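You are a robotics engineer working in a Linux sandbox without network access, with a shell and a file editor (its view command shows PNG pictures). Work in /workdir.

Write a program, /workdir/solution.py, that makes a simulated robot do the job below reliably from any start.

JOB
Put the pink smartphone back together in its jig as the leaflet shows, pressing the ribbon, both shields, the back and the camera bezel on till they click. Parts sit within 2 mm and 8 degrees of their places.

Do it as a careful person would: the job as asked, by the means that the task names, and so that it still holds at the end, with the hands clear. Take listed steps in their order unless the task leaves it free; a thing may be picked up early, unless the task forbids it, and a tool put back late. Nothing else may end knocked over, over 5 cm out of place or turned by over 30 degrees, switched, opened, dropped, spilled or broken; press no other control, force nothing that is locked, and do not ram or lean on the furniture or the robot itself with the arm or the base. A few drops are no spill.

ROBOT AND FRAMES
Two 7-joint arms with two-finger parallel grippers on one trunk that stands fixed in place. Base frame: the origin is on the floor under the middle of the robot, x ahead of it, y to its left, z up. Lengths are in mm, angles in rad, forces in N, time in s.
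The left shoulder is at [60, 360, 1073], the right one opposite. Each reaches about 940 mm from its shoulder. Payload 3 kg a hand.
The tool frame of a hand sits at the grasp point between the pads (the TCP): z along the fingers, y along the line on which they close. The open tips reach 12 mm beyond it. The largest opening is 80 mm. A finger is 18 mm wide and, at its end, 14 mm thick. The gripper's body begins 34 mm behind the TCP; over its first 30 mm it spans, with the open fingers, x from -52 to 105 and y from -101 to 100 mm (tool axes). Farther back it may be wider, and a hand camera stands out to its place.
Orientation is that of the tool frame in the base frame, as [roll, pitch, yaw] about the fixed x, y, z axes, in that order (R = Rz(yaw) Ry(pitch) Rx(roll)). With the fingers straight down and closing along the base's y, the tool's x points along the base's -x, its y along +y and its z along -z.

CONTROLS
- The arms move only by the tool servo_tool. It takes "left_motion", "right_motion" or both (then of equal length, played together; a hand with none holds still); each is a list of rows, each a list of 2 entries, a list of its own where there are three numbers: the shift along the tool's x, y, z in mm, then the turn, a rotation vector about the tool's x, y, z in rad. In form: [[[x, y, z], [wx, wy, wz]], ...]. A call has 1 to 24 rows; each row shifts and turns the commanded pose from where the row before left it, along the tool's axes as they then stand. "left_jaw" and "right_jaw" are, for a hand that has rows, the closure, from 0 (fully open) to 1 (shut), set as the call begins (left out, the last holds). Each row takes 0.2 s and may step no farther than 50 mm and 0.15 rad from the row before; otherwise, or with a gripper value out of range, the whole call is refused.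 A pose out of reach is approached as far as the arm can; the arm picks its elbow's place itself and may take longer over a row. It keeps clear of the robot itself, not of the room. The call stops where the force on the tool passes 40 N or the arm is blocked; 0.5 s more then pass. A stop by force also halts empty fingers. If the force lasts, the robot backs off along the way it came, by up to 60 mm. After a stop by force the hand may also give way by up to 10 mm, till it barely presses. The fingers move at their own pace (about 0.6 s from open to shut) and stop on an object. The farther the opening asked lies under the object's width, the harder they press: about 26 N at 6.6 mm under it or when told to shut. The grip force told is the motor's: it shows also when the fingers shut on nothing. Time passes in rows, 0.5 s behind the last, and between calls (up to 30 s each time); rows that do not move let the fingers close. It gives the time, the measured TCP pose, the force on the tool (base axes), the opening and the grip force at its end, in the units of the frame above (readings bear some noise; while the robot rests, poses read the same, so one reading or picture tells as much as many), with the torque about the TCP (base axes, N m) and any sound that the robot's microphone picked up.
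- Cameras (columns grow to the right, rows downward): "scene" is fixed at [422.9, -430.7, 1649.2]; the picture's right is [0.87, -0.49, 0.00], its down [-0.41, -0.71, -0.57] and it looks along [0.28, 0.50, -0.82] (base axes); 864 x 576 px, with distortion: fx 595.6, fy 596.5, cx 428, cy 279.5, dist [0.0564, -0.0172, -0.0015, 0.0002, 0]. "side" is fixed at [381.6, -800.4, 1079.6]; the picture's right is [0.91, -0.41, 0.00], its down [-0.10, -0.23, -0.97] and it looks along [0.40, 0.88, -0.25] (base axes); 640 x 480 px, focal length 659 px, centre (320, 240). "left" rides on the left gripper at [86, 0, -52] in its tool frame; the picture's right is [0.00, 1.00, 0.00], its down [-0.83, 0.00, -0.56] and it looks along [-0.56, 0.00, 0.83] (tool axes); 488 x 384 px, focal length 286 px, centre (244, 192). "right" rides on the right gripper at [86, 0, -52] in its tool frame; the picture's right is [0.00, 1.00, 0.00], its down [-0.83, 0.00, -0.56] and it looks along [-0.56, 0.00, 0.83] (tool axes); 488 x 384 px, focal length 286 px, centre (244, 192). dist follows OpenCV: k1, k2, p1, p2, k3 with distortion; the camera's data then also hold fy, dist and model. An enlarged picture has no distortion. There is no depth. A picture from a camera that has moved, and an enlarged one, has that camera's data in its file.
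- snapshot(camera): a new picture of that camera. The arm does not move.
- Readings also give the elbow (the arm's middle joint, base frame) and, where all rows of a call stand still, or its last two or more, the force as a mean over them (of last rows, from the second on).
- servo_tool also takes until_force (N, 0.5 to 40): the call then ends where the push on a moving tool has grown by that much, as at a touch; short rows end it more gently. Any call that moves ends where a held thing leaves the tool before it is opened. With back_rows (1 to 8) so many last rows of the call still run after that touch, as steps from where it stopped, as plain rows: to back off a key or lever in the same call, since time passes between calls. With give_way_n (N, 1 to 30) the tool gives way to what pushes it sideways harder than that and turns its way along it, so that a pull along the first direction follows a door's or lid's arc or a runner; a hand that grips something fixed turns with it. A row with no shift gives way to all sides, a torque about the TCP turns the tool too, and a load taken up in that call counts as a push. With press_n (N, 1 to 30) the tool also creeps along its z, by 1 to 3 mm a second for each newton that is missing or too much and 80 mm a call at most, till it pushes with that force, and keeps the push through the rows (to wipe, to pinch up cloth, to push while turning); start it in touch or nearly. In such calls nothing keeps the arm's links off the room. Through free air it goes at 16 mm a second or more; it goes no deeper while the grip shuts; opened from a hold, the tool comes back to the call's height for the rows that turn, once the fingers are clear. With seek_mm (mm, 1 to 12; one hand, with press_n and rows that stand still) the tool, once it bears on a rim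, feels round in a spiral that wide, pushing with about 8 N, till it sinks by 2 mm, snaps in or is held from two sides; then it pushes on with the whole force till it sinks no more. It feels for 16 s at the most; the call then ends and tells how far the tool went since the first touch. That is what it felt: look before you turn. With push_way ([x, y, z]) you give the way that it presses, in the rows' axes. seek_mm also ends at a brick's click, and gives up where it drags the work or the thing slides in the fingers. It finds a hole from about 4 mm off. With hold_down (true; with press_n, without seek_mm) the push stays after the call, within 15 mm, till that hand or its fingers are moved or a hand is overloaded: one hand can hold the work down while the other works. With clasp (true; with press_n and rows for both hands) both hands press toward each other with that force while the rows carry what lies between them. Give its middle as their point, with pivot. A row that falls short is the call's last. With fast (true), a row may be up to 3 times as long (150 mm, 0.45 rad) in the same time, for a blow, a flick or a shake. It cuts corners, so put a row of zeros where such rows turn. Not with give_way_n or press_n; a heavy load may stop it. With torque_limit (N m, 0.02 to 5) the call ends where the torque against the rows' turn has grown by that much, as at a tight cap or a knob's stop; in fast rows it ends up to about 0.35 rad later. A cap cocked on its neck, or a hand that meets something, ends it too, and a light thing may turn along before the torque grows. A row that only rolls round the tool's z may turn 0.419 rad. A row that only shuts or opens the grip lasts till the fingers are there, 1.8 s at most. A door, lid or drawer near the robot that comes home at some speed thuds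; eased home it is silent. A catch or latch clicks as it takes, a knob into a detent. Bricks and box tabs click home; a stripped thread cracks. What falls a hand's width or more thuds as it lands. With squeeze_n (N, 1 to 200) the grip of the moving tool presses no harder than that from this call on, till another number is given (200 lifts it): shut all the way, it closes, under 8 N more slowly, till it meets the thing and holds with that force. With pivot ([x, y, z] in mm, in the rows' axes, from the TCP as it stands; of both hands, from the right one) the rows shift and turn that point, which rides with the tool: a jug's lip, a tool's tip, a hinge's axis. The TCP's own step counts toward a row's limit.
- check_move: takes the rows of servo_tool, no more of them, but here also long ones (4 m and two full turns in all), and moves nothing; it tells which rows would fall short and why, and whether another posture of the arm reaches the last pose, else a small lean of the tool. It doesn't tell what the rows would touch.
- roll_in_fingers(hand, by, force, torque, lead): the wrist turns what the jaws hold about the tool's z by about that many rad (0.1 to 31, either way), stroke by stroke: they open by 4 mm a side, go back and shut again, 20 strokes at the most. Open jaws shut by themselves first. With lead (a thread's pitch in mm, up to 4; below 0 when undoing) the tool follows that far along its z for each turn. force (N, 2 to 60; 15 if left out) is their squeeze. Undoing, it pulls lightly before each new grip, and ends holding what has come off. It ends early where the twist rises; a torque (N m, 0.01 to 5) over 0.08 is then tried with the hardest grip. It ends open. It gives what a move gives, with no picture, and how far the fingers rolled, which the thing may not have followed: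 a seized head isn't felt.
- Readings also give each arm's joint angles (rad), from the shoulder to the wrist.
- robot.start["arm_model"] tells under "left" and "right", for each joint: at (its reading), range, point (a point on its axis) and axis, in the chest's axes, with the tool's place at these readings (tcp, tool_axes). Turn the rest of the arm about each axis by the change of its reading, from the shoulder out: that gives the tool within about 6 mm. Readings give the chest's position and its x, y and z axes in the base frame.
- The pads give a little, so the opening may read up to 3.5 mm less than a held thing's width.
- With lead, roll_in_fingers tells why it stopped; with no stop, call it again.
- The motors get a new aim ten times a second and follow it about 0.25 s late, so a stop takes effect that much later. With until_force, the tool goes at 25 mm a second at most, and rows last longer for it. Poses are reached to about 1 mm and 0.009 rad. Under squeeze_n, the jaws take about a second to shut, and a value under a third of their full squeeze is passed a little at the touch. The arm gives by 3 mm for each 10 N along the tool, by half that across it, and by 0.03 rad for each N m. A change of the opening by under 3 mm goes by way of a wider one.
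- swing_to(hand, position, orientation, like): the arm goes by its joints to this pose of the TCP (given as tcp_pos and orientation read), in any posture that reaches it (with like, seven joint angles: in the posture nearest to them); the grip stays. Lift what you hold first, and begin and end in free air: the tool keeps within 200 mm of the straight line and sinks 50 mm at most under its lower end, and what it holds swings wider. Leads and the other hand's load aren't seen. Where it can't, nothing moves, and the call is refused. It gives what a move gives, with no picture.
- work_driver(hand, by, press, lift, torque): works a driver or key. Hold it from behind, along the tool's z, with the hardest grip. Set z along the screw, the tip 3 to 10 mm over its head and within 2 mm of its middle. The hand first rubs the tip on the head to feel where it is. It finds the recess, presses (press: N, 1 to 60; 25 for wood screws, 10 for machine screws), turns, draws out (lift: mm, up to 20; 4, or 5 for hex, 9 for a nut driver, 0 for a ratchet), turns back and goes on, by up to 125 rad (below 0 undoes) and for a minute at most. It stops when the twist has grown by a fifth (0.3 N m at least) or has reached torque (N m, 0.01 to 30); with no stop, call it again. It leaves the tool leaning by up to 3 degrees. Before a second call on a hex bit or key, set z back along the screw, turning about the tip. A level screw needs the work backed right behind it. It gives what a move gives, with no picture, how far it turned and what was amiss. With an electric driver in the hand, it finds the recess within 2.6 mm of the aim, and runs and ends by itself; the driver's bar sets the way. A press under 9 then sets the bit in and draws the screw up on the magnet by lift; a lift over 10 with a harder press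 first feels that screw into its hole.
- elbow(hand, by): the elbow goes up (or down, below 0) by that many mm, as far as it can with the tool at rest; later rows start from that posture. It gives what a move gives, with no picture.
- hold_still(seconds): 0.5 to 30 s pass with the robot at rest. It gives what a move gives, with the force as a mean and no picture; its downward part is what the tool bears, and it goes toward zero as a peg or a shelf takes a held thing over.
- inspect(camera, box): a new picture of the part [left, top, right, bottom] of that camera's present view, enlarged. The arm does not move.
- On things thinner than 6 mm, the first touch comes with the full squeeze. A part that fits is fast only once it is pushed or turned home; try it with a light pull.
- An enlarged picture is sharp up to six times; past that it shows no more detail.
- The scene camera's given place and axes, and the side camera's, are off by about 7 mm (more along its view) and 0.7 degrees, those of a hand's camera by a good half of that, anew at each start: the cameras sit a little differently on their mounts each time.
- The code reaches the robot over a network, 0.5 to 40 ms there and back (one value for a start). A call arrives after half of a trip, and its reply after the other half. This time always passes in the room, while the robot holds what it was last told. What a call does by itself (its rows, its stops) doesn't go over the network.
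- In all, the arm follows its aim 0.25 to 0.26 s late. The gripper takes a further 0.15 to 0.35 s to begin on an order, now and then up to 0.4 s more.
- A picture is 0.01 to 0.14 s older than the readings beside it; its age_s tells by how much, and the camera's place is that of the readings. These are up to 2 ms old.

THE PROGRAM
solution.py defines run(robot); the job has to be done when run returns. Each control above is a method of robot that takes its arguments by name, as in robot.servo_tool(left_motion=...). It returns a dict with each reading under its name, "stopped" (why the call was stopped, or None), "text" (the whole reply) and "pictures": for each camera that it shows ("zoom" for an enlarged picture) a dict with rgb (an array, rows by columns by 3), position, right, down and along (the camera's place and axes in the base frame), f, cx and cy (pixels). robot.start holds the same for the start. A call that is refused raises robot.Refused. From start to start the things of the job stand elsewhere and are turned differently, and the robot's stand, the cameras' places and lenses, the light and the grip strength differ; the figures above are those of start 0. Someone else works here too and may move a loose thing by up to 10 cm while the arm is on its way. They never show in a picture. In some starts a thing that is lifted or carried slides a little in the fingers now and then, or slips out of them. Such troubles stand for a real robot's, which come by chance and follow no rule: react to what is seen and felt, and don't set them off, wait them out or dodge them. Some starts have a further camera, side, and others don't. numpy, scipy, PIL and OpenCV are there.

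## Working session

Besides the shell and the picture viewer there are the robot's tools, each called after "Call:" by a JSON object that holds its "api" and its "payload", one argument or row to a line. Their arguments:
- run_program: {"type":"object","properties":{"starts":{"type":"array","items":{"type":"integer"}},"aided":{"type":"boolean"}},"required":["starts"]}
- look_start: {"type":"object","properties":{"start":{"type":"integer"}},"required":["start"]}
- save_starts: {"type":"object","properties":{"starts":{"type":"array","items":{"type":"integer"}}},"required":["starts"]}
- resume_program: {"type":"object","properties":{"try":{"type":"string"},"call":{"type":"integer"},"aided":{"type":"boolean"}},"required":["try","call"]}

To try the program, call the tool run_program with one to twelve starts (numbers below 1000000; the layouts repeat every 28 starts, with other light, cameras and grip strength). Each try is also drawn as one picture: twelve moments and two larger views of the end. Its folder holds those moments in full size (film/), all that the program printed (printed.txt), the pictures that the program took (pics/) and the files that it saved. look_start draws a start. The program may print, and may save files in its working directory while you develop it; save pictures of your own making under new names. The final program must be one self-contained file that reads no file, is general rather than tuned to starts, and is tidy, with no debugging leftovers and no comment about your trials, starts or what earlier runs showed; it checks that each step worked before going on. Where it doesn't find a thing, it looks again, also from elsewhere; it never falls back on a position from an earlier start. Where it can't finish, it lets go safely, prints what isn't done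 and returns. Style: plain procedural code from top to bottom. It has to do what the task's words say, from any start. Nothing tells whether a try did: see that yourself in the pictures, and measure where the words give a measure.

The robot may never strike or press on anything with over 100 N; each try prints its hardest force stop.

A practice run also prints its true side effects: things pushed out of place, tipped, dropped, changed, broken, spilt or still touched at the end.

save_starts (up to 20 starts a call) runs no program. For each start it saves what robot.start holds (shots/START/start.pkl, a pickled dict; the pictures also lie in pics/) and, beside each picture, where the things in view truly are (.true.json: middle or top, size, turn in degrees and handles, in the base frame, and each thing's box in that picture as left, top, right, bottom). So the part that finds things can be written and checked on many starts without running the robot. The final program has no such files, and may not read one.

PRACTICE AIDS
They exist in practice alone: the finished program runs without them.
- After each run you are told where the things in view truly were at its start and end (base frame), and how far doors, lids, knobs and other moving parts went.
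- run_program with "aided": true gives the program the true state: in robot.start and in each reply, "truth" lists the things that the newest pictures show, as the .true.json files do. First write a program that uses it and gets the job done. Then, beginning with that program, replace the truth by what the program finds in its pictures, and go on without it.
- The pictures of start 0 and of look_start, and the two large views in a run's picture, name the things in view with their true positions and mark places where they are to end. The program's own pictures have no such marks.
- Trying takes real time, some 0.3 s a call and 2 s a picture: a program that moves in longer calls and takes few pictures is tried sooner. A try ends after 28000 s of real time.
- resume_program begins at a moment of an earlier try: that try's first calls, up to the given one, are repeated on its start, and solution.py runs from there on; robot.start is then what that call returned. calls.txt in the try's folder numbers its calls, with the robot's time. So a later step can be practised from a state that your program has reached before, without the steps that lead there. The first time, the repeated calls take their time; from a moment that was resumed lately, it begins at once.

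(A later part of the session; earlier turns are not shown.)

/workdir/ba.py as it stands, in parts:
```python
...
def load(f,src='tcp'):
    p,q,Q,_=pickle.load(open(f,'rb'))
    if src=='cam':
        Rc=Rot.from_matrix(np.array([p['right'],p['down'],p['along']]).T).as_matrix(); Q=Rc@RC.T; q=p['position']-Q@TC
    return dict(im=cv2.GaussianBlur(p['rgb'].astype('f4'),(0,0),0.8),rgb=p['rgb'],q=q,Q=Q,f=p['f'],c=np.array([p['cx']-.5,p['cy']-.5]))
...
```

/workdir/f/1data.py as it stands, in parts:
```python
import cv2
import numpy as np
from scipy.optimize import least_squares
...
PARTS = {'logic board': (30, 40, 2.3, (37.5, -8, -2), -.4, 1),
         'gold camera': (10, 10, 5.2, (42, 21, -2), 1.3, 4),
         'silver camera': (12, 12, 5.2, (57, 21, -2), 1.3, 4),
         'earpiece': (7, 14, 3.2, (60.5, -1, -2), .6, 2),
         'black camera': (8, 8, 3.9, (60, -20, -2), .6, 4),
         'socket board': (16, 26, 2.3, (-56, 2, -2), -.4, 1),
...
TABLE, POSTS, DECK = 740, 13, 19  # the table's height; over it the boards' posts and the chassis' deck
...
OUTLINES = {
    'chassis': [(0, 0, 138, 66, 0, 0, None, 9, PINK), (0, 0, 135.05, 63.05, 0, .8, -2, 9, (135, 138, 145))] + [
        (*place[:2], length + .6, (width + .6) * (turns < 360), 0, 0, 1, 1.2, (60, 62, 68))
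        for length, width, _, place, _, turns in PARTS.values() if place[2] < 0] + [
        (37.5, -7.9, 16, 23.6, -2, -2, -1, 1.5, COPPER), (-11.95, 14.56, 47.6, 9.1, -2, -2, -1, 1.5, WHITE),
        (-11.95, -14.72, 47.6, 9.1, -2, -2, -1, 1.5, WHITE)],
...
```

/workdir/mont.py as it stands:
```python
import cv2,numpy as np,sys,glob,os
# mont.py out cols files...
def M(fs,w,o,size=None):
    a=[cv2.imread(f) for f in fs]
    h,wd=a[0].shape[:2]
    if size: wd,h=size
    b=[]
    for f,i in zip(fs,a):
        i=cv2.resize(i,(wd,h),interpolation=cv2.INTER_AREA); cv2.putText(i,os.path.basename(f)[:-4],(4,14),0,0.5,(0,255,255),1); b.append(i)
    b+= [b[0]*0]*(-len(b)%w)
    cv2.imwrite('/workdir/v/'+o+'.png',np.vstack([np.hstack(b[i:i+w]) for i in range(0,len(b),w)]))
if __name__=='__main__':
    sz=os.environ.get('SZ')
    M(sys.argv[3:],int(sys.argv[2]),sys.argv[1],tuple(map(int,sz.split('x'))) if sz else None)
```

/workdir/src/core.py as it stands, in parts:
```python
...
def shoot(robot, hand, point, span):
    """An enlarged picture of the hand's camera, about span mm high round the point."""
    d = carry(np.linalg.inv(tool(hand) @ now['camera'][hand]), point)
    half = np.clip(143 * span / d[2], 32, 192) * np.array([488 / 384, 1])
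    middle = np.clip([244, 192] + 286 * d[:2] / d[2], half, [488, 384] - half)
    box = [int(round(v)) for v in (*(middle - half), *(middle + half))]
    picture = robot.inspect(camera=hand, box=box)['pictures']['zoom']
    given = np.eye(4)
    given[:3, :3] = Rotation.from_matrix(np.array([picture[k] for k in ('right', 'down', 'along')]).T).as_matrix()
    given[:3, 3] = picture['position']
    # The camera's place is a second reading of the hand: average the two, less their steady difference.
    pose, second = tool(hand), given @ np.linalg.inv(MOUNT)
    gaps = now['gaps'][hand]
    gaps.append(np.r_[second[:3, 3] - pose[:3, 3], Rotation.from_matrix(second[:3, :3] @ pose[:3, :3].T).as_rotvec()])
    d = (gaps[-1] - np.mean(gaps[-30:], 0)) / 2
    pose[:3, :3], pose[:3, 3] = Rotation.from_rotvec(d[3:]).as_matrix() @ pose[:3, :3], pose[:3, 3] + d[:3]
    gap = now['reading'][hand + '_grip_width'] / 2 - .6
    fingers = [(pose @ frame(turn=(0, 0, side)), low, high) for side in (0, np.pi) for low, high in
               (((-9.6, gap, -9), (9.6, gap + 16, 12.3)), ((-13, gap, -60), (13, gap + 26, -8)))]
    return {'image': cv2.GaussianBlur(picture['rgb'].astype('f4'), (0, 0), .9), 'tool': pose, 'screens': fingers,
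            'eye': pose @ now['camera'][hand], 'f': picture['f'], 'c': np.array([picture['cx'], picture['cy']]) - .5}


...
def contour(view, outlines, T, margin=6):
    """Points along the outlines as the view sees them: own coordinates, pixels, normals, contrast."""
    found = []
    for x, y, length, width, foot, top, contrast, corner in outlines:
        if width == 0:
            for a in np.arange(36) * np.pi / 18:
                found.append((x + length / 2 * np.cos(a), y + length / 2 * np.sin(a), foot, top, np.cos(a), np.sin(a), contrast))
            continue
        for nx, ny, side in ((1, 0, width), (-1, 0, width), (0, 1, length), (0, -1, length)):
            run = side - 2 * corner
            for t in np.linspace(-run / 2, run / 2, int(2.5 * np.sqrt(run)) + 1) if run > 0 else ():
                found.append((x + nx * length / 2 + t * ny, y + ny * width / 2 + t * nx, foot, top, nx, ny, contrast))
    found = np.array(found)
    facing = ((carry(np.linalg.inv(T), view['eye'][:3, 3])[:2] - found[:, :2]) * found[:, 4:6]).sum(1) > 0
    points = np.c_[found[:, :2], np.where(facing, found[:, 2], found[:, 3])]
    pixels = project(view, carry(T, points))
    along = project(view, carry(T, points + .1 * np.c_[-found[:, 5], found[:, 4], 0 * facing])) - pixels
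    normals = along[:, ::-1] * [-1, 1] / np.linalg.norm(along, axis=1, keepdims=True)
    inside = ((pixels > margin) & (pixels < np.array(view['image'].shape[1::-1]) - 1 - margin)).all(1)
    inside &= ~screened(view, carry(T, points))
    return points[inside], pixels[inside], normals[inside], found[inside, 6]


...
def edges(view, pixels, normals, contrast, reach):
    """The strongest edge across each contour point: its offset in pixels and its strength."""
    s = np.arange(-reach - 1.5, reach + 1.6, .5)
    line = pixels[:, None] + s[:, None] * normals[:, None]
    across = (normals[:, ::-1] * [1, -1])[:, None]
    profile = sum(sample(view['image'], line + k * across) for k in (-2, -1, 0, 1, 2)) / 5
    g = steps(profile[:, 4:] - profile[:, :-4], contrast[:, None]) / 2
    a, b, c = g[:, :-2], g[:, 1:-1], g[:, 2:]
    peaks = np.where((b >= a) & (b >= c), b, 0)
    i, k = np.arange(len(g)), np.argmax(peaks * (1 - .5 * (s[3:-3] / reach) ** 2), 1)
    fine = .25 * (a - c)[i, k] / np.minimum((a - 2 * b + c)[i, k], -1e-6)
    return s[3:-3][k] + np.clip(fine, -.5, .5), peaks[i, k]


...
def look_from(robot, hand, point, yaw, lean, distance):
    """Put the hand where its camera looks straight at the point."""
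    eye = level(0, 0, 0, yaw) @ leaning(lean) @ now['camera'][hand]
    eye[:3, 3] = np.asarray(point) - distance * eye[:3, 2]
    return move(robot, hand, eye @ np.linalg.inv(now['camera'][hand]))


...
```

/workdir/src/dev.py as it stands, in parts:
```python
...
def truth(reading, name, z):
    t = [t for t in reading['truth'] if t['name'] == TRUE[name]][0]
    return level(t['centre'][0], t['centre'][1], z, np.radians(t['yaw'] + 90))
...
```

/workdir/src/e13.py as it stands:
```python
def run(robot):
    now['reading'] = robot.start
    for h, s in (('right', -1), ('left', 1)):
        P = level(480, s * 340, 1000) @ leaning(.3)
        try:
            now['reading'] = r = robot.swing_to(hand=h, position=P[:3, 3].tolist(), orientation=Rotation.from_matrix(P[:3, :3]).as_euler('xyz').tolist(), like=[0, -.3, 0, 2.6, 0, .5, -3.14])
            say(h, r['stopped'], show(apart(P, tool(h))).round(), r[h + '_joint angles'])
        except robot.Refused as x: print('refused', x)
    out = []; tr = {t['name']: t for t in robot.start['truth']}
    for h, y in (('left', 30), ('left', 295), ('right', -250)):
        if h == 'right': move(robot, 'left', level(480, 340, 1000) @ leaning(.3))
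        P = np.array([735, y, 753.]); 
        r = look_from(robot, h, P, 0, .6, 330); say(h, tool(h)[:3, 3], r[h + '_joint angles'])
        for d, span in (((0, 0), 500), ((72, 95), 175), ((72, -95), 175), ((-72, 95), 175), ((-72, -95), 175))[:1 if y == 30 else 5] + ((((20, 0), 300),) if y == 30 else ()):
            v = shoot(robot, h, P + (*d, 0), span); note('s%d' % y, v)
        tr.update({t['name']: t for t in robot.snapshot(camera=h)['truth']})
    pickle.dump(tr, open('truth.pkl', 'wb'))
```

View /workdir/v/a.png

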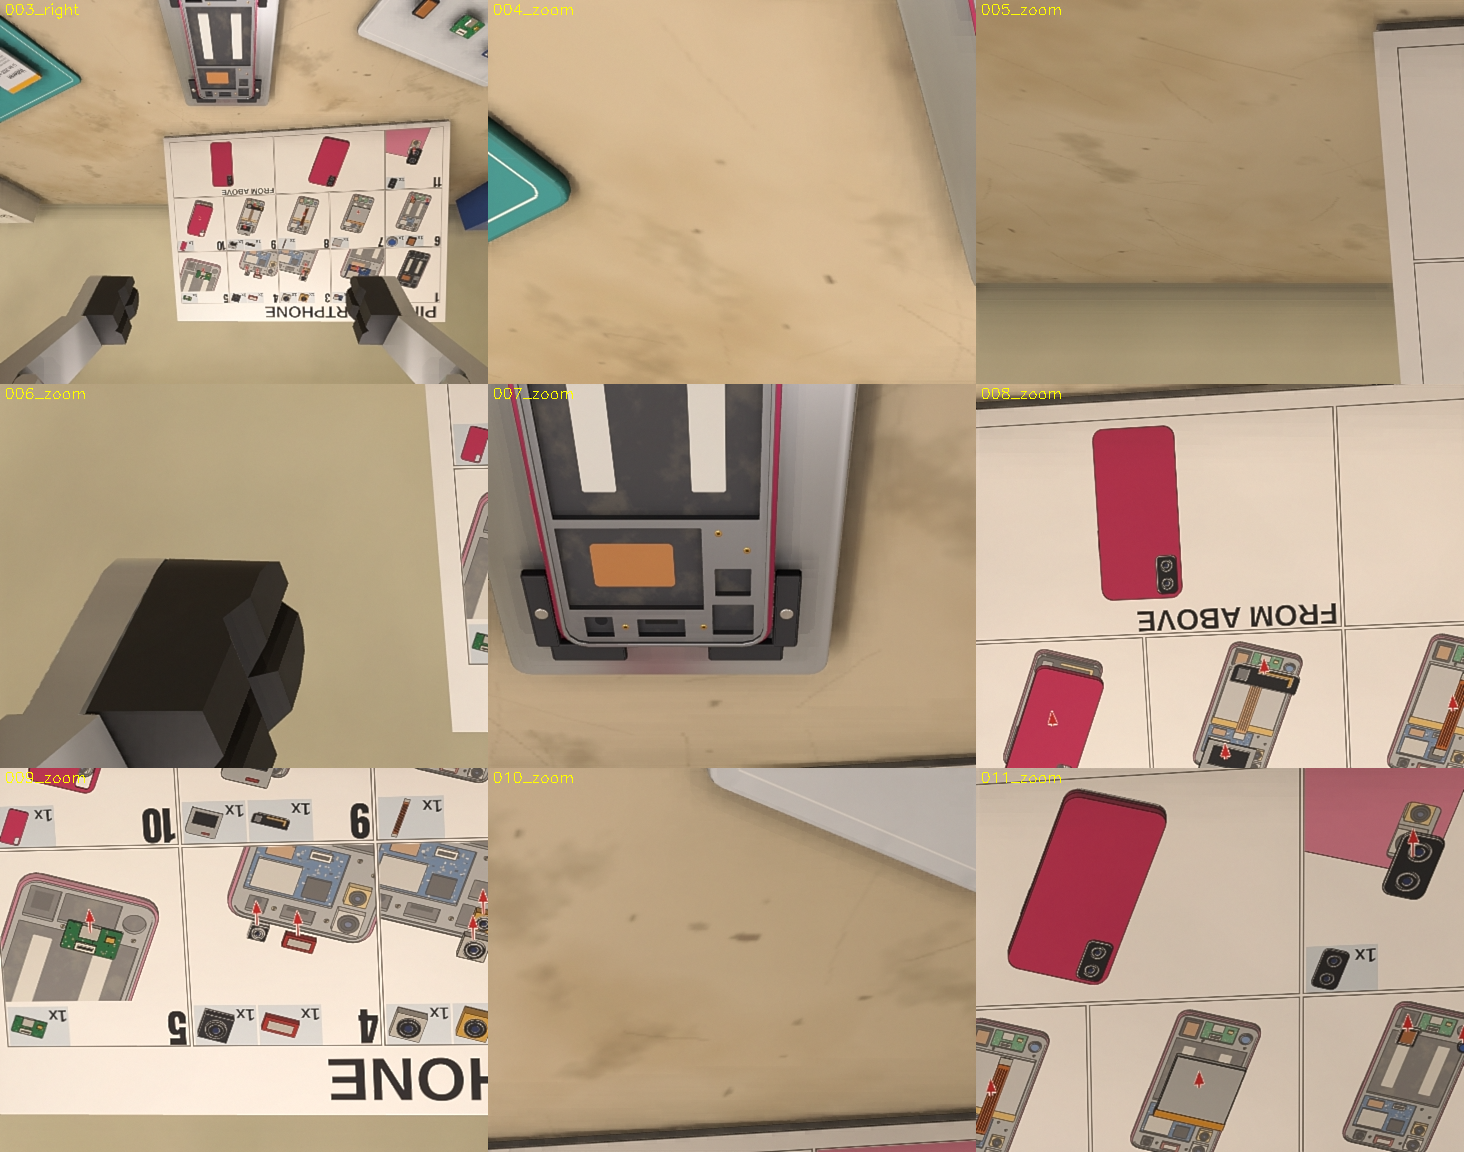

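```bash
cd /workdir && grep -l "press_n=2" src/*.py; grep -h -B6 -A8 "press_n=2" src/e[4-9].py | head -50; grep -h "check_move" -A3 src/e12.py | head -12; python3 - <<'E'
import pickle
L=pickle.load(open('layouts.pkl','rb')); print(type(L)); k=list(L)[0] if isinstance(L,dict) else 0; print(str(L[k])[:1500])
E
```

```text
src/e6.py
    for n in POCKETS: now['placed'][n] = level(*POCKETS[n][:2], -2)
    name = 'gold camera'; goal = now['placed'].pop(name)
    G = stylus(C @ level(42, 21, 4.5), .25)
    move(robot, h, raised(G, 15), jaw=0); move(robot, h, raised(G, 3), step=3)
    r = move(robot, h, raised(G, -3), step=1, until_force=2); say('touch', apart(G, tool(h))[:3], r[h + '_wrist_force'], r['stopped'])
    R = tool(h)[:3, :3]
    r = play(robot, h, [[(R.T @ [-.5, -.2, 0]).tolist(), [0, 0, 0]]] * 4 + [STILL], press_n=2, push_way=(R.T @ [0, 0, -1]).tolist()); say('drag', tool(h)[:3, 3] - G[:3, 3], r[h + '_wrist_force'], r['stopped'], extra(r))
    move(robot, h, raised(G, 25), step=5, jaw=30)
    check(robot, h, name, C, goal)
    name = 'ribbon'; goal = level(-12.5, 0, 1.7)
    H = pick(robot, h, name, .1, -1)
    C = place(robot, h, name, H, C, goal, floor=1.6, tol=.3, rest=0)
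    for u in (26.5, -51.5):
        for f in (5, 12, 25):
            press(robot, h, C, u, 0, .8, f)
                r = robot.check_move(**{h + '_motion': rows})
                if 'every row' not in r['text']: print(i, h, r['text'][:400].replace('\n', ' '), tags[::2], {k: v for k, v in r.items() if k not in ('text', 'truth', 'pictures')} if first else ''); first = False
<class 'dict'>
{'blue logic board': [818, 368, 754, -21], 'green socket board': [795, 309, 754, -21], 'loudspeaker module': [775, 258, 755, -21], 'large silver camera': [762, 397, 756, -21], 'gold wide camera': [741, 342, 756, -21], 'small black camera': [720, 288, 755, -21], 'red earpiece': [710, 417, 755, -21], 'coin motor': [689, 363, 755, -21], 'silver flat battery': [837, -162, 755, 26], 'orange ribbon strip': [858, -236, 753, 26], 'steel upper shield': [753, -203, 755, 26], 'black lower shield': [743, -279, 755, 26], 'pink back shell': [864, -327, 756, 26], 'camera bezel': [668, 309, 754, -21], 'white sorting board': [741, 342, 746, -21], 'pink phone chassis': [815, 80, 757, 0]}
```

```bash
cd /workdir && cat > f/2move.py <<'E'
# The hand camera's frame in the tool frame, as built.
MOUNT = np.array([[0, -.8271, -.562, 86.3], [1, 0, 0, 0], [0, -.562, .8271, -51.9], [0, 0, 0, 1]])
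STILL = [[0, 0, 0], [0, 0, 0]]
SIDE = {'left': 1, 'right': -1}

# How far a fit may go from its guess: mm along x, y, z and rad about them.
LYING = (5, 5, .08, .001, .001, .2)
LOOSE = (5, 5, 3, .2, .2, .2)
STEADY = (.3, .3, .08, .001, .001, .003)

now = {}  # what is known of the robot and the job; run() fills it


# ---------------------------------------------------------------- frames
def frame(shift=(0, 0, 0), turn=(0, 0, 0)):
    T = np.eye(4)
    T[:3, :3], T[:3, 3] = Rotation.from_rotvec(turn).as_matrix(), shift
    return T


def level(x, y, z, yaw=0.0):
    return frame((x, y, z), (0, 0, yaw))


def apart(A, B):
    """Shift and rotation vector that lead from frame A to frame B, in A's axes."""
    D = inv(A) @ B
    return np.r_[D[:3, 3], Rotation.from_matrix(D[:3, :3]).as_rotvec()]


def carry(T, points):
    return np.asarray(points, float) @ T[:3, :3].T + T[:3, 3]


def yaw_of(T):
    return np.arctan2(T[1, 0], T[0, 0])


def raised(T, height):
    return frame((0, 0, height)) @ T


def leaning(lean):
    """Tool frame with the fingers down, leaning along +x, and the camera on that side."""
    return frame(turn=(0, -lean, 0)) @ np.diag([1., -1, -1, 1])


def fingertips(lean):
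    """The tool frame when the fingers' lowest edge is at the origin."""
    return leaning(lean) @ frame((9, 0, -12))


# ---------------------------------------------------------------- moving
def tool(hand):
    T, reading = np.eye(4), now['reading']
    T[:3, :3] = Rotation.from_euler('xyz', reading[hand + '_orientation']).as_matrix()
    T[:3, 3] = reading[hand + '_tcp_pos']
    return T


def rows_between(A, B, step, turn=.12):
    d = apart(A, B)
    count = max(1, int(np.ceil(max(norm(d[:3]) / step, norm(d[3:]) / turn))))
    return [[Rotation.from_rotvec(-d[3:] * i / count).apply(d[:3] / count).tolist(), (d[3:] / count).tolist()]
            for i in range(count)]


def play(robot, hand, rows, opening=None, **options):
    """Play the rows and note any sound. Gives the reason if they were stopped."""
    if opening is not None:
        options[hand + '_jaw'] = float(np.clip(1 - opening / 80, 0, 1))
    for i in range(0, len(rows), 24):
        reply = now['reading'] = robot.servo_tool(**{hand + '_motion': rows[i:i + 24]}, **options)
        now['heard'] += str(reply.get('heard') or '')
        if reply['stopped']:
            return reply['stopped']


def move(robot, hand, *poses, step=35, **options):
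    rows, at = [], tool(hand)
    for pose in poses:
        rows, at = rows + rows_between(at, pose, step), pose
    return play(robot, hand, rows + [STILL], **options)


def lift(robot, hand, height=25, **options):
    return move(robot, hand, raised(tool(hand), height), step=6, **options)


def overhead(T):
    """The tool frame, raised if need be to where the fingers clear all that is on the table."""
    return raised(T, max(0, TABLE + DECK + 33 - T[2, 3]))


def travel(robot, hand, pose, **options):
    """Go to the pose over the top of things. Gives the reason if the hand didn't get there."""
    stopped = move(robot, hand, overhead(tool(hand)), overhead(pose), pose, **options)
    return stopped or ('out of reach' if norm(tool(hand)[:3, 3] - pose[:3, 3]) > 8 else None)


def reachable(robot, hand, *poses):
    rows = [rows_between(A, B, 1e4, 10)[0] for A, B in zip((tool(hand), *poses), poses)]
    return 'every row is in reach' in robot.check_move(**{hand + '_motion': rows})['text']


def settle(robot, hand, goal, held, reach, within):
    """Bring the frame held, fixed in the hand, to the goal, so that points out to reach (x, y) are within so many mm."""
    for attempt in range(25):
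        e = apart(tool(hand) @ held, goal)
        miss = max(abs(e[:2]) + abs(e[5]) * np.array(reach[::-1]))
        if miss < within + .008 * attempt and abs(e[2]) < .6 and max(abs(e[3:])) < .012:
            return None
        e[:3] *= np.where(abs(e[:3]) > 1.2, .9, .6)
        e[3:] *= abs(e[3:]) > .0052
        pose = tool(hand) @ held @ frame(e[:3], e[3:]) @ inv(held)
        # The joints stick on small steps; a hop frees them.
        hop = [raised(pose, 1.5)] if attempt % 2 and within < .5 else []
        stopped = move(robot, hand, *hop, pose, step=2)
        if stopped:
            return stopped


def downward(hand):
    return (-tool(hand)[2, :3]).tolist()


def park(robot, hand):
    """Put the hand high at its own side, wrist turned so that its camera is on the far side."""
    pose = level(480, 340 * SIDE[hand], 1000) @ leaning(.3)
    if tool(hand)[2, 3] < 880:
        move(robot, hand, overhead(tool(hand)), level(*tool(hand)[:2, 3] - (40, 0), 900) @ leaning(.3))
    now['reading'] = robot.swing_to(hand=hand, position=pose[:3, 3].tolist(), like=[0, -.3, 0, 2.6, 0, .5, -3.14],
                                    orientation=Rotation.from_matrix(pose[:3, :3]).as_euler('xyz').tolist())


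E
cat > f/3see.py <<'E'
# ---------------------------------------------------------------- pictures
def look_from(robot, hand, point, yaw, lean, distance, **options):
    """Put the hand where its camera looks straight at the point."""
    eye = level(0, 0, 0, yaw) @ leaning(lean) @ now['camera'][hand]
    eye[:3, 3] = np.asarray(point) - distance * eye[:3, 2]
    return travel(robot, hand, eye @ inv(now['camera'][hand]), **options)


def shoot(robot, hand, point, span):
    """A view: an enlarged picture of the hand's camera, about span mm high round the point."""
    d = carry(inv(tool(hand) @ now['camera'][hand]), point)
    half = np.clip(143 * span / d[2], 32, 192) * np.array([488 / 384, 1])
    middle = np.clip([244, 192] + 286 * d[:2] / d[2], half, [488, 384] - half)
    box = [int(round(v)) for v in (*(middle - half), *(middle + half))]
    picture = robot.inspect(camera=hand, box=box)['pictures']['zoom']
    # The camera's given place is a second reading of the hand: average the two, less their steady difference.
    axes = Rotation.from_matrix(np.array([picture[k] for k in ('right', 'down', 'along')]).T)
    pose, second = tool(hand), frame(picture['position'], axes.as_rotvec()) @ inv(MOUNT)
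    gaps = now['gaps'][hand]
    gaps.append(np.r_[second[:3, 3] - pose[:3, 3], Rotation.from_matrix(second[:3, :3] @ pose[:3, :3].T).as_rotvec()])
    d = (gaps[-1] - np.mean(gaps[-30:], 0)) / 2
    pose[:3, :3], pose[:3, 3] = Rotation.from_rotvec(d[3:]).as_matrix() @ pose[:3, :3], pose[:3, 3] + d[:3]
    gap = now['reading'][hand + '_grip_width'] / 2 - .6
    fingers = [(pose @ frame(turn=(0, 0, side)), low, high) for side in (0, np.pi) for low, high in
               (((-9.6, gap, -9), (9.6, gap + 16, 12.3)), ((-13, gap, -60), (13, gap + 26, -8)))]
    return {'image': cv2.GaussianBlur(picture['rgb'].astype('f4'), (0, 0), .9), 'tool': pose, 'screens': fingers,
            'eye': pose @ now['camera'][hand], 'f': picture['f'], 'c': np.array([picture['cx'], picture['cy']]) - .5}


def project(view, points):
    d = (points - view['eye'][:3, 3]) @ view['eye'][:3, :3]
    return view['c'] + view['f'] * d[..., :2] / np.maximum(d[..., 2:], 1)


def on_plane(view, pixels, z):
    pixels = np.asarray(pixels, float)
    rays = np.concatenate([(pixels - view['c']) / view['f'], np.ones_like(pixels[..., :1])], -1) @ view['eye'][:3, :3].T
    return view['eye'][:3, 3] + rays * (z - view['eye'][2, 3]) / np.minimum(rays[..., 2:], -.3)


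def behind(view, boxes):
    """The view with more screens: boxes (frame, low corner, high corner) that hide what is behind them."""
    return dict(view, screens=view['screens'] + list(boxes))


def screened(view, points):
    hidden = np.zeros(len(points), bool)
    for T, low, high in view['screens']:
        eye = carry(inv(T), view['eye'][:3, 3])
        a, b = ((np.array(corner) - eye) / (carry(inv(T), points) - eye + 1e-9) for corner in (low, high))
        enter, leave = np.minimum(a, b).max(1), np.maximum(a, b).min(1)
        hidden |= (enter < leave) & (enter < 1) & (leave > 0)
    return hidden


# ---------------------------------------------------------------- finding things by their colours
def tones(image):
    r, g, b = np.log(image + 30).transpose(2, 0, 1)
    return np.dstack([(r + g + b) / 3, 1.5 * (r - g), (r + g) / 2 - b]).astype('f4')


def painted(outlines, scale, ground):
    """The thing as seen from above, at scale pixels a mm, on the ground's colour."""
    length, width = outlines[0][2:4]
    counts = [round((side + 6) * scale) for side in (length, width or length)]
    x, y = np.meshgrid(*[(np.arange(4 * n) - 2 * n + .5) / 4 / scale for n in counts])
    image = np.full((*x.shape, 3), ground, 'f4')
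    for u, v, length, width, _, _, _, corner, colour in outlines:
        corner = min(corner / 2, length / 4, width / 4) if width else length / 2
        dx, dy = abs(x - u) - length / 2 + corner, abs(y - v) - (width or length) / 2 + corner
        image[np.hypot(np.maximum(dx, 0), np.maximum(dy, 0)) <= corner + 1e-6] = colour
    return cv2.GaussianBlur(tones(cv2.resize(image, counts, interpolation=cv2.INTER_AREA)), (0, 0), .7)


def likeness(image, pattern):
    """The pattern's correlation with the image at each offset; faint likenesses count for less."""
    pattern = pattern - pattern.mean((0, 1))
    power, (rows, columns) = (pattern ** 2).sum(), pattern.shape[:2]
    product = sum(cv2.matchTemplate(a, b, cv2.TM_CCORR) for a, b in zip(cv2.split(image), cv2.split(pattern)))
    mean, square = (cv2.blur(a, (columns, rows), anchor=(0, 0))[:len(product), :product.shape[1]] for a in (image, image ** 2))
    spread = np.maximum((square - mean ** 2) @ np.ones(3, 'f4'), 1e-4) * rows * columns
    return product / np.sqrt(spread * power) * np.clip(product / power / .6, 0, 1)


def spot(view, outlines, z, turns, fine=1.0):
    """The best few (score, level pose) for a thing with its origin at height z, best first."""
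    size, top = max(outlines[0][2:4]), outlines[0][5]
    scale = fine * 4.5 / size ** .45
    rows, columns = view['image'].shape[:2]
    ground = np.median(view['image'][::4, ::4], (0, 1))
    pattern = painted(outlines, scale, GROUND(ground, size))
    image = cv2.GaussianBlur(view['image'], (0, 0), .5 * view['f'] / (view['eye'][2, 3] - z) / scale)
    grid = np.dstack(np.meshgrid(np.arange(2, columns, 4), np.arange(2, rows, 4)))
    hidden = screened(view, on_plane(view, grid, z + top).reshape(-1, 3)).reshape(grid.shape[:2])
    image[cv2.resize(hidden.astype('u1'), (columns, rows), interpolation=cv2.INTER_NEAREST) > 0] = ground
    image, plain = tones(image), tones(ground[None, None])[0, 0].tolist()
    corners = on_plane(view, [(0, 0), (columns, 0), (0, rows), (columns, rows)], z + top)
    found, count, sides = [], int(np.ceil(np.pi * size * scale / 2 / turns)), np.array(pattern.shape[1::-1])
    for yaw in np.arange(count) * 2 * np.pi / turns / count:
        T = level(0, 0, z + top, yaw)
        reach = carry(inv(T), corners)[:, :2]
        T = T @ frame((*reach.min(0), 0))
        square = np.array([(0, 0), (1, 0), (0, 1), (1, 1)]) * np.maximum((np.ptp(reach, axis=0) * scale).astype(int), sides)
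        pixels = project(view, carry(T, np.c_[square / scale, np.zeros(4)]))
        warp = cv2.getPerspectiveTransform(pixels.astype('f4'), square.astype('f4'))
        scores = likeness(cv2.warpPerspective(image, warp, square[3].tolist(), borderValue=plain), pattern)
        for _ in range(3):
            _, score, _, where = cv2.minMaxLoc(scores)
            found.append((score, T @ frame((*(where + (sides - 1) / 2) / scale, -top))))
            cv2.circle(scores, where, int(size * scale / 2) + 2, 0, -1)
    return distinct(found, size / 2)


def distinct(found, distance):
    kept = []
    for score, T in sorted(found, key=lambda pair: -pair[0]):
        if score > .3 and all(norm(T[:2, 3] - other[:2, 3]) > distance for _, other in kept):
            kept.append((score, T))
    return kept[:5]


# ---------------------------------------------------------------- measuring things by their edges
def contour(view, outlines, T):
    """Points along the outlines as the view sees them: own coordinates, pixels, normals, contrast."""
    found = []
    for x, y, length, width, foot, top, contrast, corner, _ in outlines:
        if contrast is None:
            continue
        if width == 0:
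            for a in np.arange(36) * np.pi / 18:
                found.append((x + length / 2 * np.cos(a), y + length / 2 * np.sin(a), foot, top, np.cos(a), np.sin(a), contrast))
            continue
        for nx, ny, side in ((1, 0, width), (-1, 0, width), (0, 1, length), (0, -1, length)):
            run = side - 2 * corner
            for t in np.linspace(-run / 2, run / 2, int(2.5 * np.sqrt(run)) + 1) if run > 0 else ():
                found.append((x + nx * length / 2 + t * ny, y + ny * width / 2 + t * nx, foot, top, nx, ny, contrast))
    found = np.array(found)
    facing = ((carry(inv(T), view['eye'][:3, 3])[:2] - found[:, :2]) * found[:, 4:6]).sum(1) > 0
    points = np.c_[found[:, :2], np.where(facing, found[:, 2], found[:, 3])]
    pixels = project(view, carry(T, points))
    along = project(view, carry(T, points + .1 * np.c_[-found[:, 5], found[:, 4], 0 * facing])) - pixels
    normals = along[:, ::-1] * [-1, 1] / (norm(along, axis=1, keepdims=True) + 1e-9)
    seen = ((pixels > 6) & (pixels < np.array(view['image'].shape[1::-1]) - 7)).all(1) & ~screened(view, carry(T, points))
    return points[seen], pixels[seen], normals[seen], found[seen, 6]


def steps(change, contrast):
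    """How much a change of colour, from inside to outside, is of the kind that the contrast names."""
    lighter, greener = change.sum(-1) / np.sqrt(3), (change[..., 1] - change[..., 0]) / np.sqrt(2)
    return np.where(contrast == 0, norm(change, axis=-1), np.sign(contrast) * np.where(abs(contrast) == 1, lighter, greener))


def edges(view, pixels, normals, contrast, reach):
    """The strongest edge across each contour point: its offset in pixels and its strength."""
    s = np.arange(-reach - 1.5, reach + 1.6, .5)
    line, across = pixels[:, None] + s[:, None] * normals[:, None], (normals[:, ::-1] * [1, -1])[:, None]
    profile = sum(cv2.remap(view['image'], (line + k * across).astype('f4'), None, cv2.INTER_LINEAR,
                            borderMode=cv2.BORDER_REPLICATE) for k in range(-2, 3)) / 5
    g = steps(profile[:, 4:] - profile[:, :-4], contrast[:, None]) / 2
    a, b, c = g[:, :-2], g[:, 1:-1], g[:, 2:]
    peaks = np.where((b >= a) & (b >= c), b, 0)
    i, k = np.arange(len(g)), np.argmax(peaks * (1 - .5 * (s[3:-3] / reach) ** 2), 1)
    fine = .25 * (a - c)[i, k] / np.minimum((a - 2 * b + c)[i, k], -1e-6)
    return s[3:-3][k] + np.clip(fine, -.5, .5), peaks[i, k]


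def search(view, outlines, T, shift, turn):
    """The pose within shift mm and turn rad of T, at its height, at which the outlines best lie on edges."""
    scale = view['f'] / norm(view['eye'][:3, 3] - T[:3, 3])
    gy, gx = np.gradient(cv2.GaussianBlur(view['image'], (0, 0), 1.3)[::2, ::2], axis=(0, 1))
    reach, maps = int(shift * scale / 2) + 1, {}
    for k in range(16):
        c, s = np.cos(k * np.pi / 8), np.sin(k * np.pi / 8)
        sideways = norm(gy * c - gx * s, axis=2)
        for contrast in {abs(outline[6] or 0) for outline in outlines}:
            strength = np.maximum(steps(gx * c + gy * s, np.array(contrast)) - sideways, 0)
            maps[contrast, k] = np.pad(strength / (strength + 12), reach + 1).astype('f4')
    count = int(np.ceil(turn * min(np.hypot(*outlines[0][2:4]) / 2 * scale, 250) / 3))
    best = (0, T)
    for angle in np.linspace(-turn, turn, 2 * count + 1):
        turned = T @ level(0, 0, 0, angle)
        _, pixels, normals, contrast = contour(view, outlines, turned)
        normals = normals * np.where(contrast < 0, -1, 1)[:, None]
        ways = np.round(np.arctan2(normals[:, 1], normals[:, 0]) * 8 / np.pi).astype(int) % 16
        total = np.zeros((2 * reach + 1, 2 * reach + 1), 'f4')
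        for (u, v), k, c in zip(np.round(pixels / 2).astype(int) + 1, ways, contrast):
            total += maps[abs(c), k][v:v + 2 * reach + 1, u:u + 2 * reach + 1]
        _, score, _, where = cv2.minMaxLoc(total / max(len(pixels), 12))
        if score > best[0]:
            ends = on_plane(view, [pixels.mean(0), pixels.mean(0) + 2 * (np.array(where) - reach)], T[2, 3])
            best = (score, frame(ends[1] - ends[0]) @ turned)
    return best[1]


def refine(views, outlines, T, spread, reaches=(6, 4, 2.5, 2)):
    """Fit the pose to the edges in the views, kept near T by spread. Also gives the share of edges that fit."""
    spread, d, share = np.array(spread, float), np.zeros(6), 0.0
    for reach in reaches:
        found = []
        for view in views:
            points, pixels, normals, contrast = contour(view, outlines, T @ frame(d[:3], d[3:]))
            if len(points) >= 12:
                slopes = [((project(view, carry(T @ frame(e[:3], e[3:]), points)) - pixels) * normals).sum(1) * 1e4
                          for e in d + np.eye(6) / 1e4]
                found.append(np.array([*edges(view, pixels, normals, contrast, reach), *slopes]))
        if not found:
            return T, 0.0
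        found = np.hstack(found)
        offset, strength, J, change = found[0], found[1], found[2:].T, np.zeros(6)
        for _ in range(6):
            w = np.clip((strength - 1.5) / 6, 0, 1) / (1 + ((offset - J @ change) / (reach / 4)) ** 2) / 1.5 ** 2
            change = np.linalg.solve(J.T @ (J * w[:, None]) + np.diag(spread ** -2), J.T @ (w * offset) - d / spread ** 2)
        d, share = d + change, np.mean((abs(offset - J @ change) < 1.2) & (strength > 3))
    return T @ frame(d[:3], d[3:]), share


def crossing(views, poses):
    """The first pose, moved to where the views' lines of sight to their poses meet."""
    rays = [T[:3, 3] - view['eye'][:3, 3] for view, T in zip(views, poses)]
    across = [np.eye(3) - np.outer(ray, ray) / (ray @ ray) for ray in rays]
    shift = np.linalg.solve(sum(across) + 1e-3 * np.eye(3), sum(A @ (T - poses[0])[:3, 3] for A, T in zip(across, poses)))
    return frame(shift) @ poses[0]


def measure(views, outlines, guess, shift, turn):
    """A thing's whole pose from two views, and the share of its edges that fit."""
    poses = [search(view, outlines, guess, shift, turn) for view in views]
    fits = [refine(views, outlines, T, LOOSE, (8, 6, 4, 2.5, 2)) for T in (guess, poses[0], crossing(views, poses))]
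    return max(fits, key=lambda fit: fit[1])


E
sed -i 's/^import numpy as np$/import numpy as np\nfrom numpy.linalg import inv, norm/' f/1data.py
cat > t7.py <<'E'
import glob,pickle,time,sys
for f in ('1data','2move','3see'): exec(open('f/%s.py'%f).read())
TRUE = {'logic board': 'blue logic board', 'socket board': 'green socket board', 'loudspeaker': 'loudspeaker module', 'silver camera': 'large silver camera', 'gold camera': 'gold wide camera', 'black camera': 'small black camera', 'earpiece': 'red earpiece', 'coin motor': 'coin motor', 'bezel': 'camera bezel', 'battery': 'silver flat battery', 'ribbon': 'orange ribbon strip', 'upper shield': 'steel upper shield', 'lower shield': 'black lower shield', 'back': 'pink back shell', 'chassis': 'pink phone chassis'}
cv2.setNumThreads(1)
GROUND=(lambda g,s:165 if s<42 else 110) if sys.argv[1]=='a' else (lambda g,s:g)
def ld(f):
    v,T,more=pickle.load(open(f,'rb')); v['image']=cv2.imdecode(v['image'],1)[...,::-1].astype('f4').copy(); return v,T
res={}
for d in sorted(glob.glob('runs/029_start*')):
    tr=pickle.load(open(d+'/truth.pkl','rb')); V=[ld(f)[0] for f in sorted(glob.glob(d+'/n*.pkl'))]
    t0=time.time()
    for name in ['chassis']+list(PARTS):
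        if TRUE[name] not in tr: continue
        t=tr[TRUE[name]]; size=max(OUTLINES[name][0][2:4])
        idx=[0] if name=='chassis' else [7] if size>42 else [3,4,5,6]
        F=distinct([p for i in idx for p in spot(V[i],OUTLINES[name],759 if name=='chassis' else 753,PARTS[name][5] if name in PARTS else 1)],size/2)
        ok=[np.linalg.norm(T[:2,3]-t['centre'][:2])<16 for s,T in F]
        good=max([s for (s,T),o in zip(F,ok) if o]+[0]); bad=max([s for (s,T),o in zip(F,ok) if not o]+[0])
        res.setdefault(name,[]).append('%2d/%2d'%(good*100,bad*100))
print(round(time.time()-t0,1))
for n in res: print('%-14s'%n,' '.join(res[n]))
E
(python3 t7.py a > /tmp/a.txt &  python3 t7.py b > /tmp/b.txt; wait); cat /tmp/a.txt /tmp/b.txt
```

```text
10.9
chassis        74/ 0 75/ 0 75/ 0 75/ 0 72/ 0 74/ 0 83/ 0 74/ 0 76/ 0 77/ 0 63/ 0 71/ 0
logic board    88/ 0 38/ 0 77/ 0 82/ 0 61/ 0 87/ 0 83/ 0 80/ 0 88/ 0 52/ 0 89/ 0 86/ 0
gold camera    89/69 83/71 83/70 88/71 90/70 89/71 85/65 91/68 93/69 79/73 88/70 86/66
silver camera  93/71 90/69 90/88 91/96 89/96 93/93 90/87 92/95 92/96 88/85 91/97 90/77
earpiece       93/39 88/45 69/ 0 84/38 88/ 0 69/31 62/35 91/41 88/45 65/ 0 82/ 0 91/37
black camera   76/90  0/91 84/90 96/94 94/88 90/90 83/90 94/89 95/89 81/89 96/91 89/89
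socket board   85/ 0 64/ 0 61/ 0 88/ 0 55/ 0 67/ 0 75/ 0 89/ 0 90/ 0 43/ 0 89/ 0 84/ 0
loudspeaker    88/52 72/52 74/62 89/54 88/59 79/53 75/62 90/56 91/57 73/64 93/50 88/49
coin motor     89/37 87/41 76/44 92/41 87/42 78/42 73/43 91/38 89/43 74/43 91/44 89/38
battery        77/51 71/65 73/55 62/67 75/44 70/58 77/46 73/48 66/61 70/74 67/47 65/42
ribbon         83/65 90/57 90/60 88/57 87/62 88/61 86/62 90/62 89/61 88/59 90/59 86/58
lower shield   55/50  0/34  0/37 42/41 55/32  0/42 51/32 34/37 55/42 46/40 55/40 52/34
upper shield   81/59 65/68 76/58 65/63 78/63 72/58 78/61 75/71 72/57 73/57 72/63 73/69
back           86/ 0 89/ 0 88/ 0 88/ 0 89/ 0 83/ 0 78/ 0 91/ 0 89/ 0 76/ 0 80/ 0 77/ 0
bezel          87/40 88/41  0/46 92/38 89/39 83/34 36/ 0 91/37 87/41 40/56 87/63 88/38
10.6
chassis        71/ 0 73/ 0 64/ 0 65/ 0 66/ 0 67/ 0 82/30 67/ 0 65/ 0 71/32 52/ 0 65/ 0
logic board    87/ 0 39/ 0 73/ 0 82/ 0 59/ 0 82/ 0 81/ 0 79/ 0 85/ 0 51/ 0 86/ 0 85/ 0
gold camera    88/71 83/65 81/76 88/75 86/76 88/70 85/61 90/74 94/69 79/74 87/73 86/65
silver camera  92/69 89/66 88/86 90/95 86/91 82/90 90/84 85/94 93/96 88/85 90/96 88/78
earpiece       87/36 87/48 77/ 0 81/32 87/ 0 63/ 0 64/40 86/31 87/ 0 79/ 0 82/ 0 90/36
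black camera   77/90 71/89 83/89 95/90 89/84 88/86 83/90 93/87 95/89 81/89 95/91 89/89
socket board   85/ 0 67/ 0 56/ 0 87/ 0 46/ 0 61/ 0 68/ 0 88/ 0 87/ 0 41/ 0 87/ 0 83/ 0
loudspeaker    88/56 71/57 72/66 88/57 83/66 77/60 75/66 88/59 87/58 73/65 91/59 88/56
coin motor     88/38 84/39 70/ 0 88/42 75/ 0 74/ 0 73/33 85/39 90/51 68/41 90/33 84/34
battery        61/58  0/69 57/58  0/69 64/48  0/67 67/50  0/58  0/64  0/82  0/54  0/45
ribbon         78/65 87/55 87/60 76/57 85/63 82/60 85/63 79/59 77/59 83/66 80/56 82/58
lower shield    0/54  0/36  0/30  0/38  0/31  0/38  0/33  0/47  0/ 0  0/32  0/39  0/35
upper shield   68/60  0/68 64/57  0/64 68/64 57/57 70/62  0/72  0/56 60/57  0/65  0/66
back           84/ 0 85/ 0 86/ 0 82/ 0 87/ 0 80/ 0 76/ 0 87/ 0 84/ 0 73/ 0 75/ 0 73/ 0
bezel          87/35 88/41  0/54 89/36 84/34 81/34 40/ 0 90/33 88/37 40/46 87/62 87/37
```

```bash
cd /workdir && sed -i "s/else (lambda g,s:g)/else (lambda g,s:(175,175,175) if s<42 else (50,145,145))/" t7.py && python3 t7.py b | tail -7; SZ=300x236 python3 mont.py a 5 runs/029_start{14,22,7}/n00[3-7]*.jpg
```

```text
coin motor     90/43 88/46 76/49 92/43 88/48 78/50 72/48 91/44 89/47 73/48 91/45 89/45
battery        68/54 78/52 81/50 85/59 74/52 82/50 73/51 70/51 81/55 89/51 85/57 73/51
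ribbon         70/38 85/ 0 85/37 86/31 72/32 78/35 74/35 87/34 86/32 82/39 83/30 72/32
lower shield   86/56  0/59 52/59 61/58 86/51 59/59 80/60 47/59 91/57 73/59 91/58 83/53
upper shield   77/45 83/37 75/41 90/45 82/42 80/46 77/41 83/41 90/43 88/45 86/43 82/43
back           78/ 0 94/ 0 92/ 0 93/ 0 92/ 0 88/ 0 76/ 0 91/ 0 92/ 0 81/ 0 86/ 0 81/ 0
bezel          87/39 88/40  0/44 92/37 89/38 83/34 35/ 0 91/36 88/40 39/55 88/61 88/37
```

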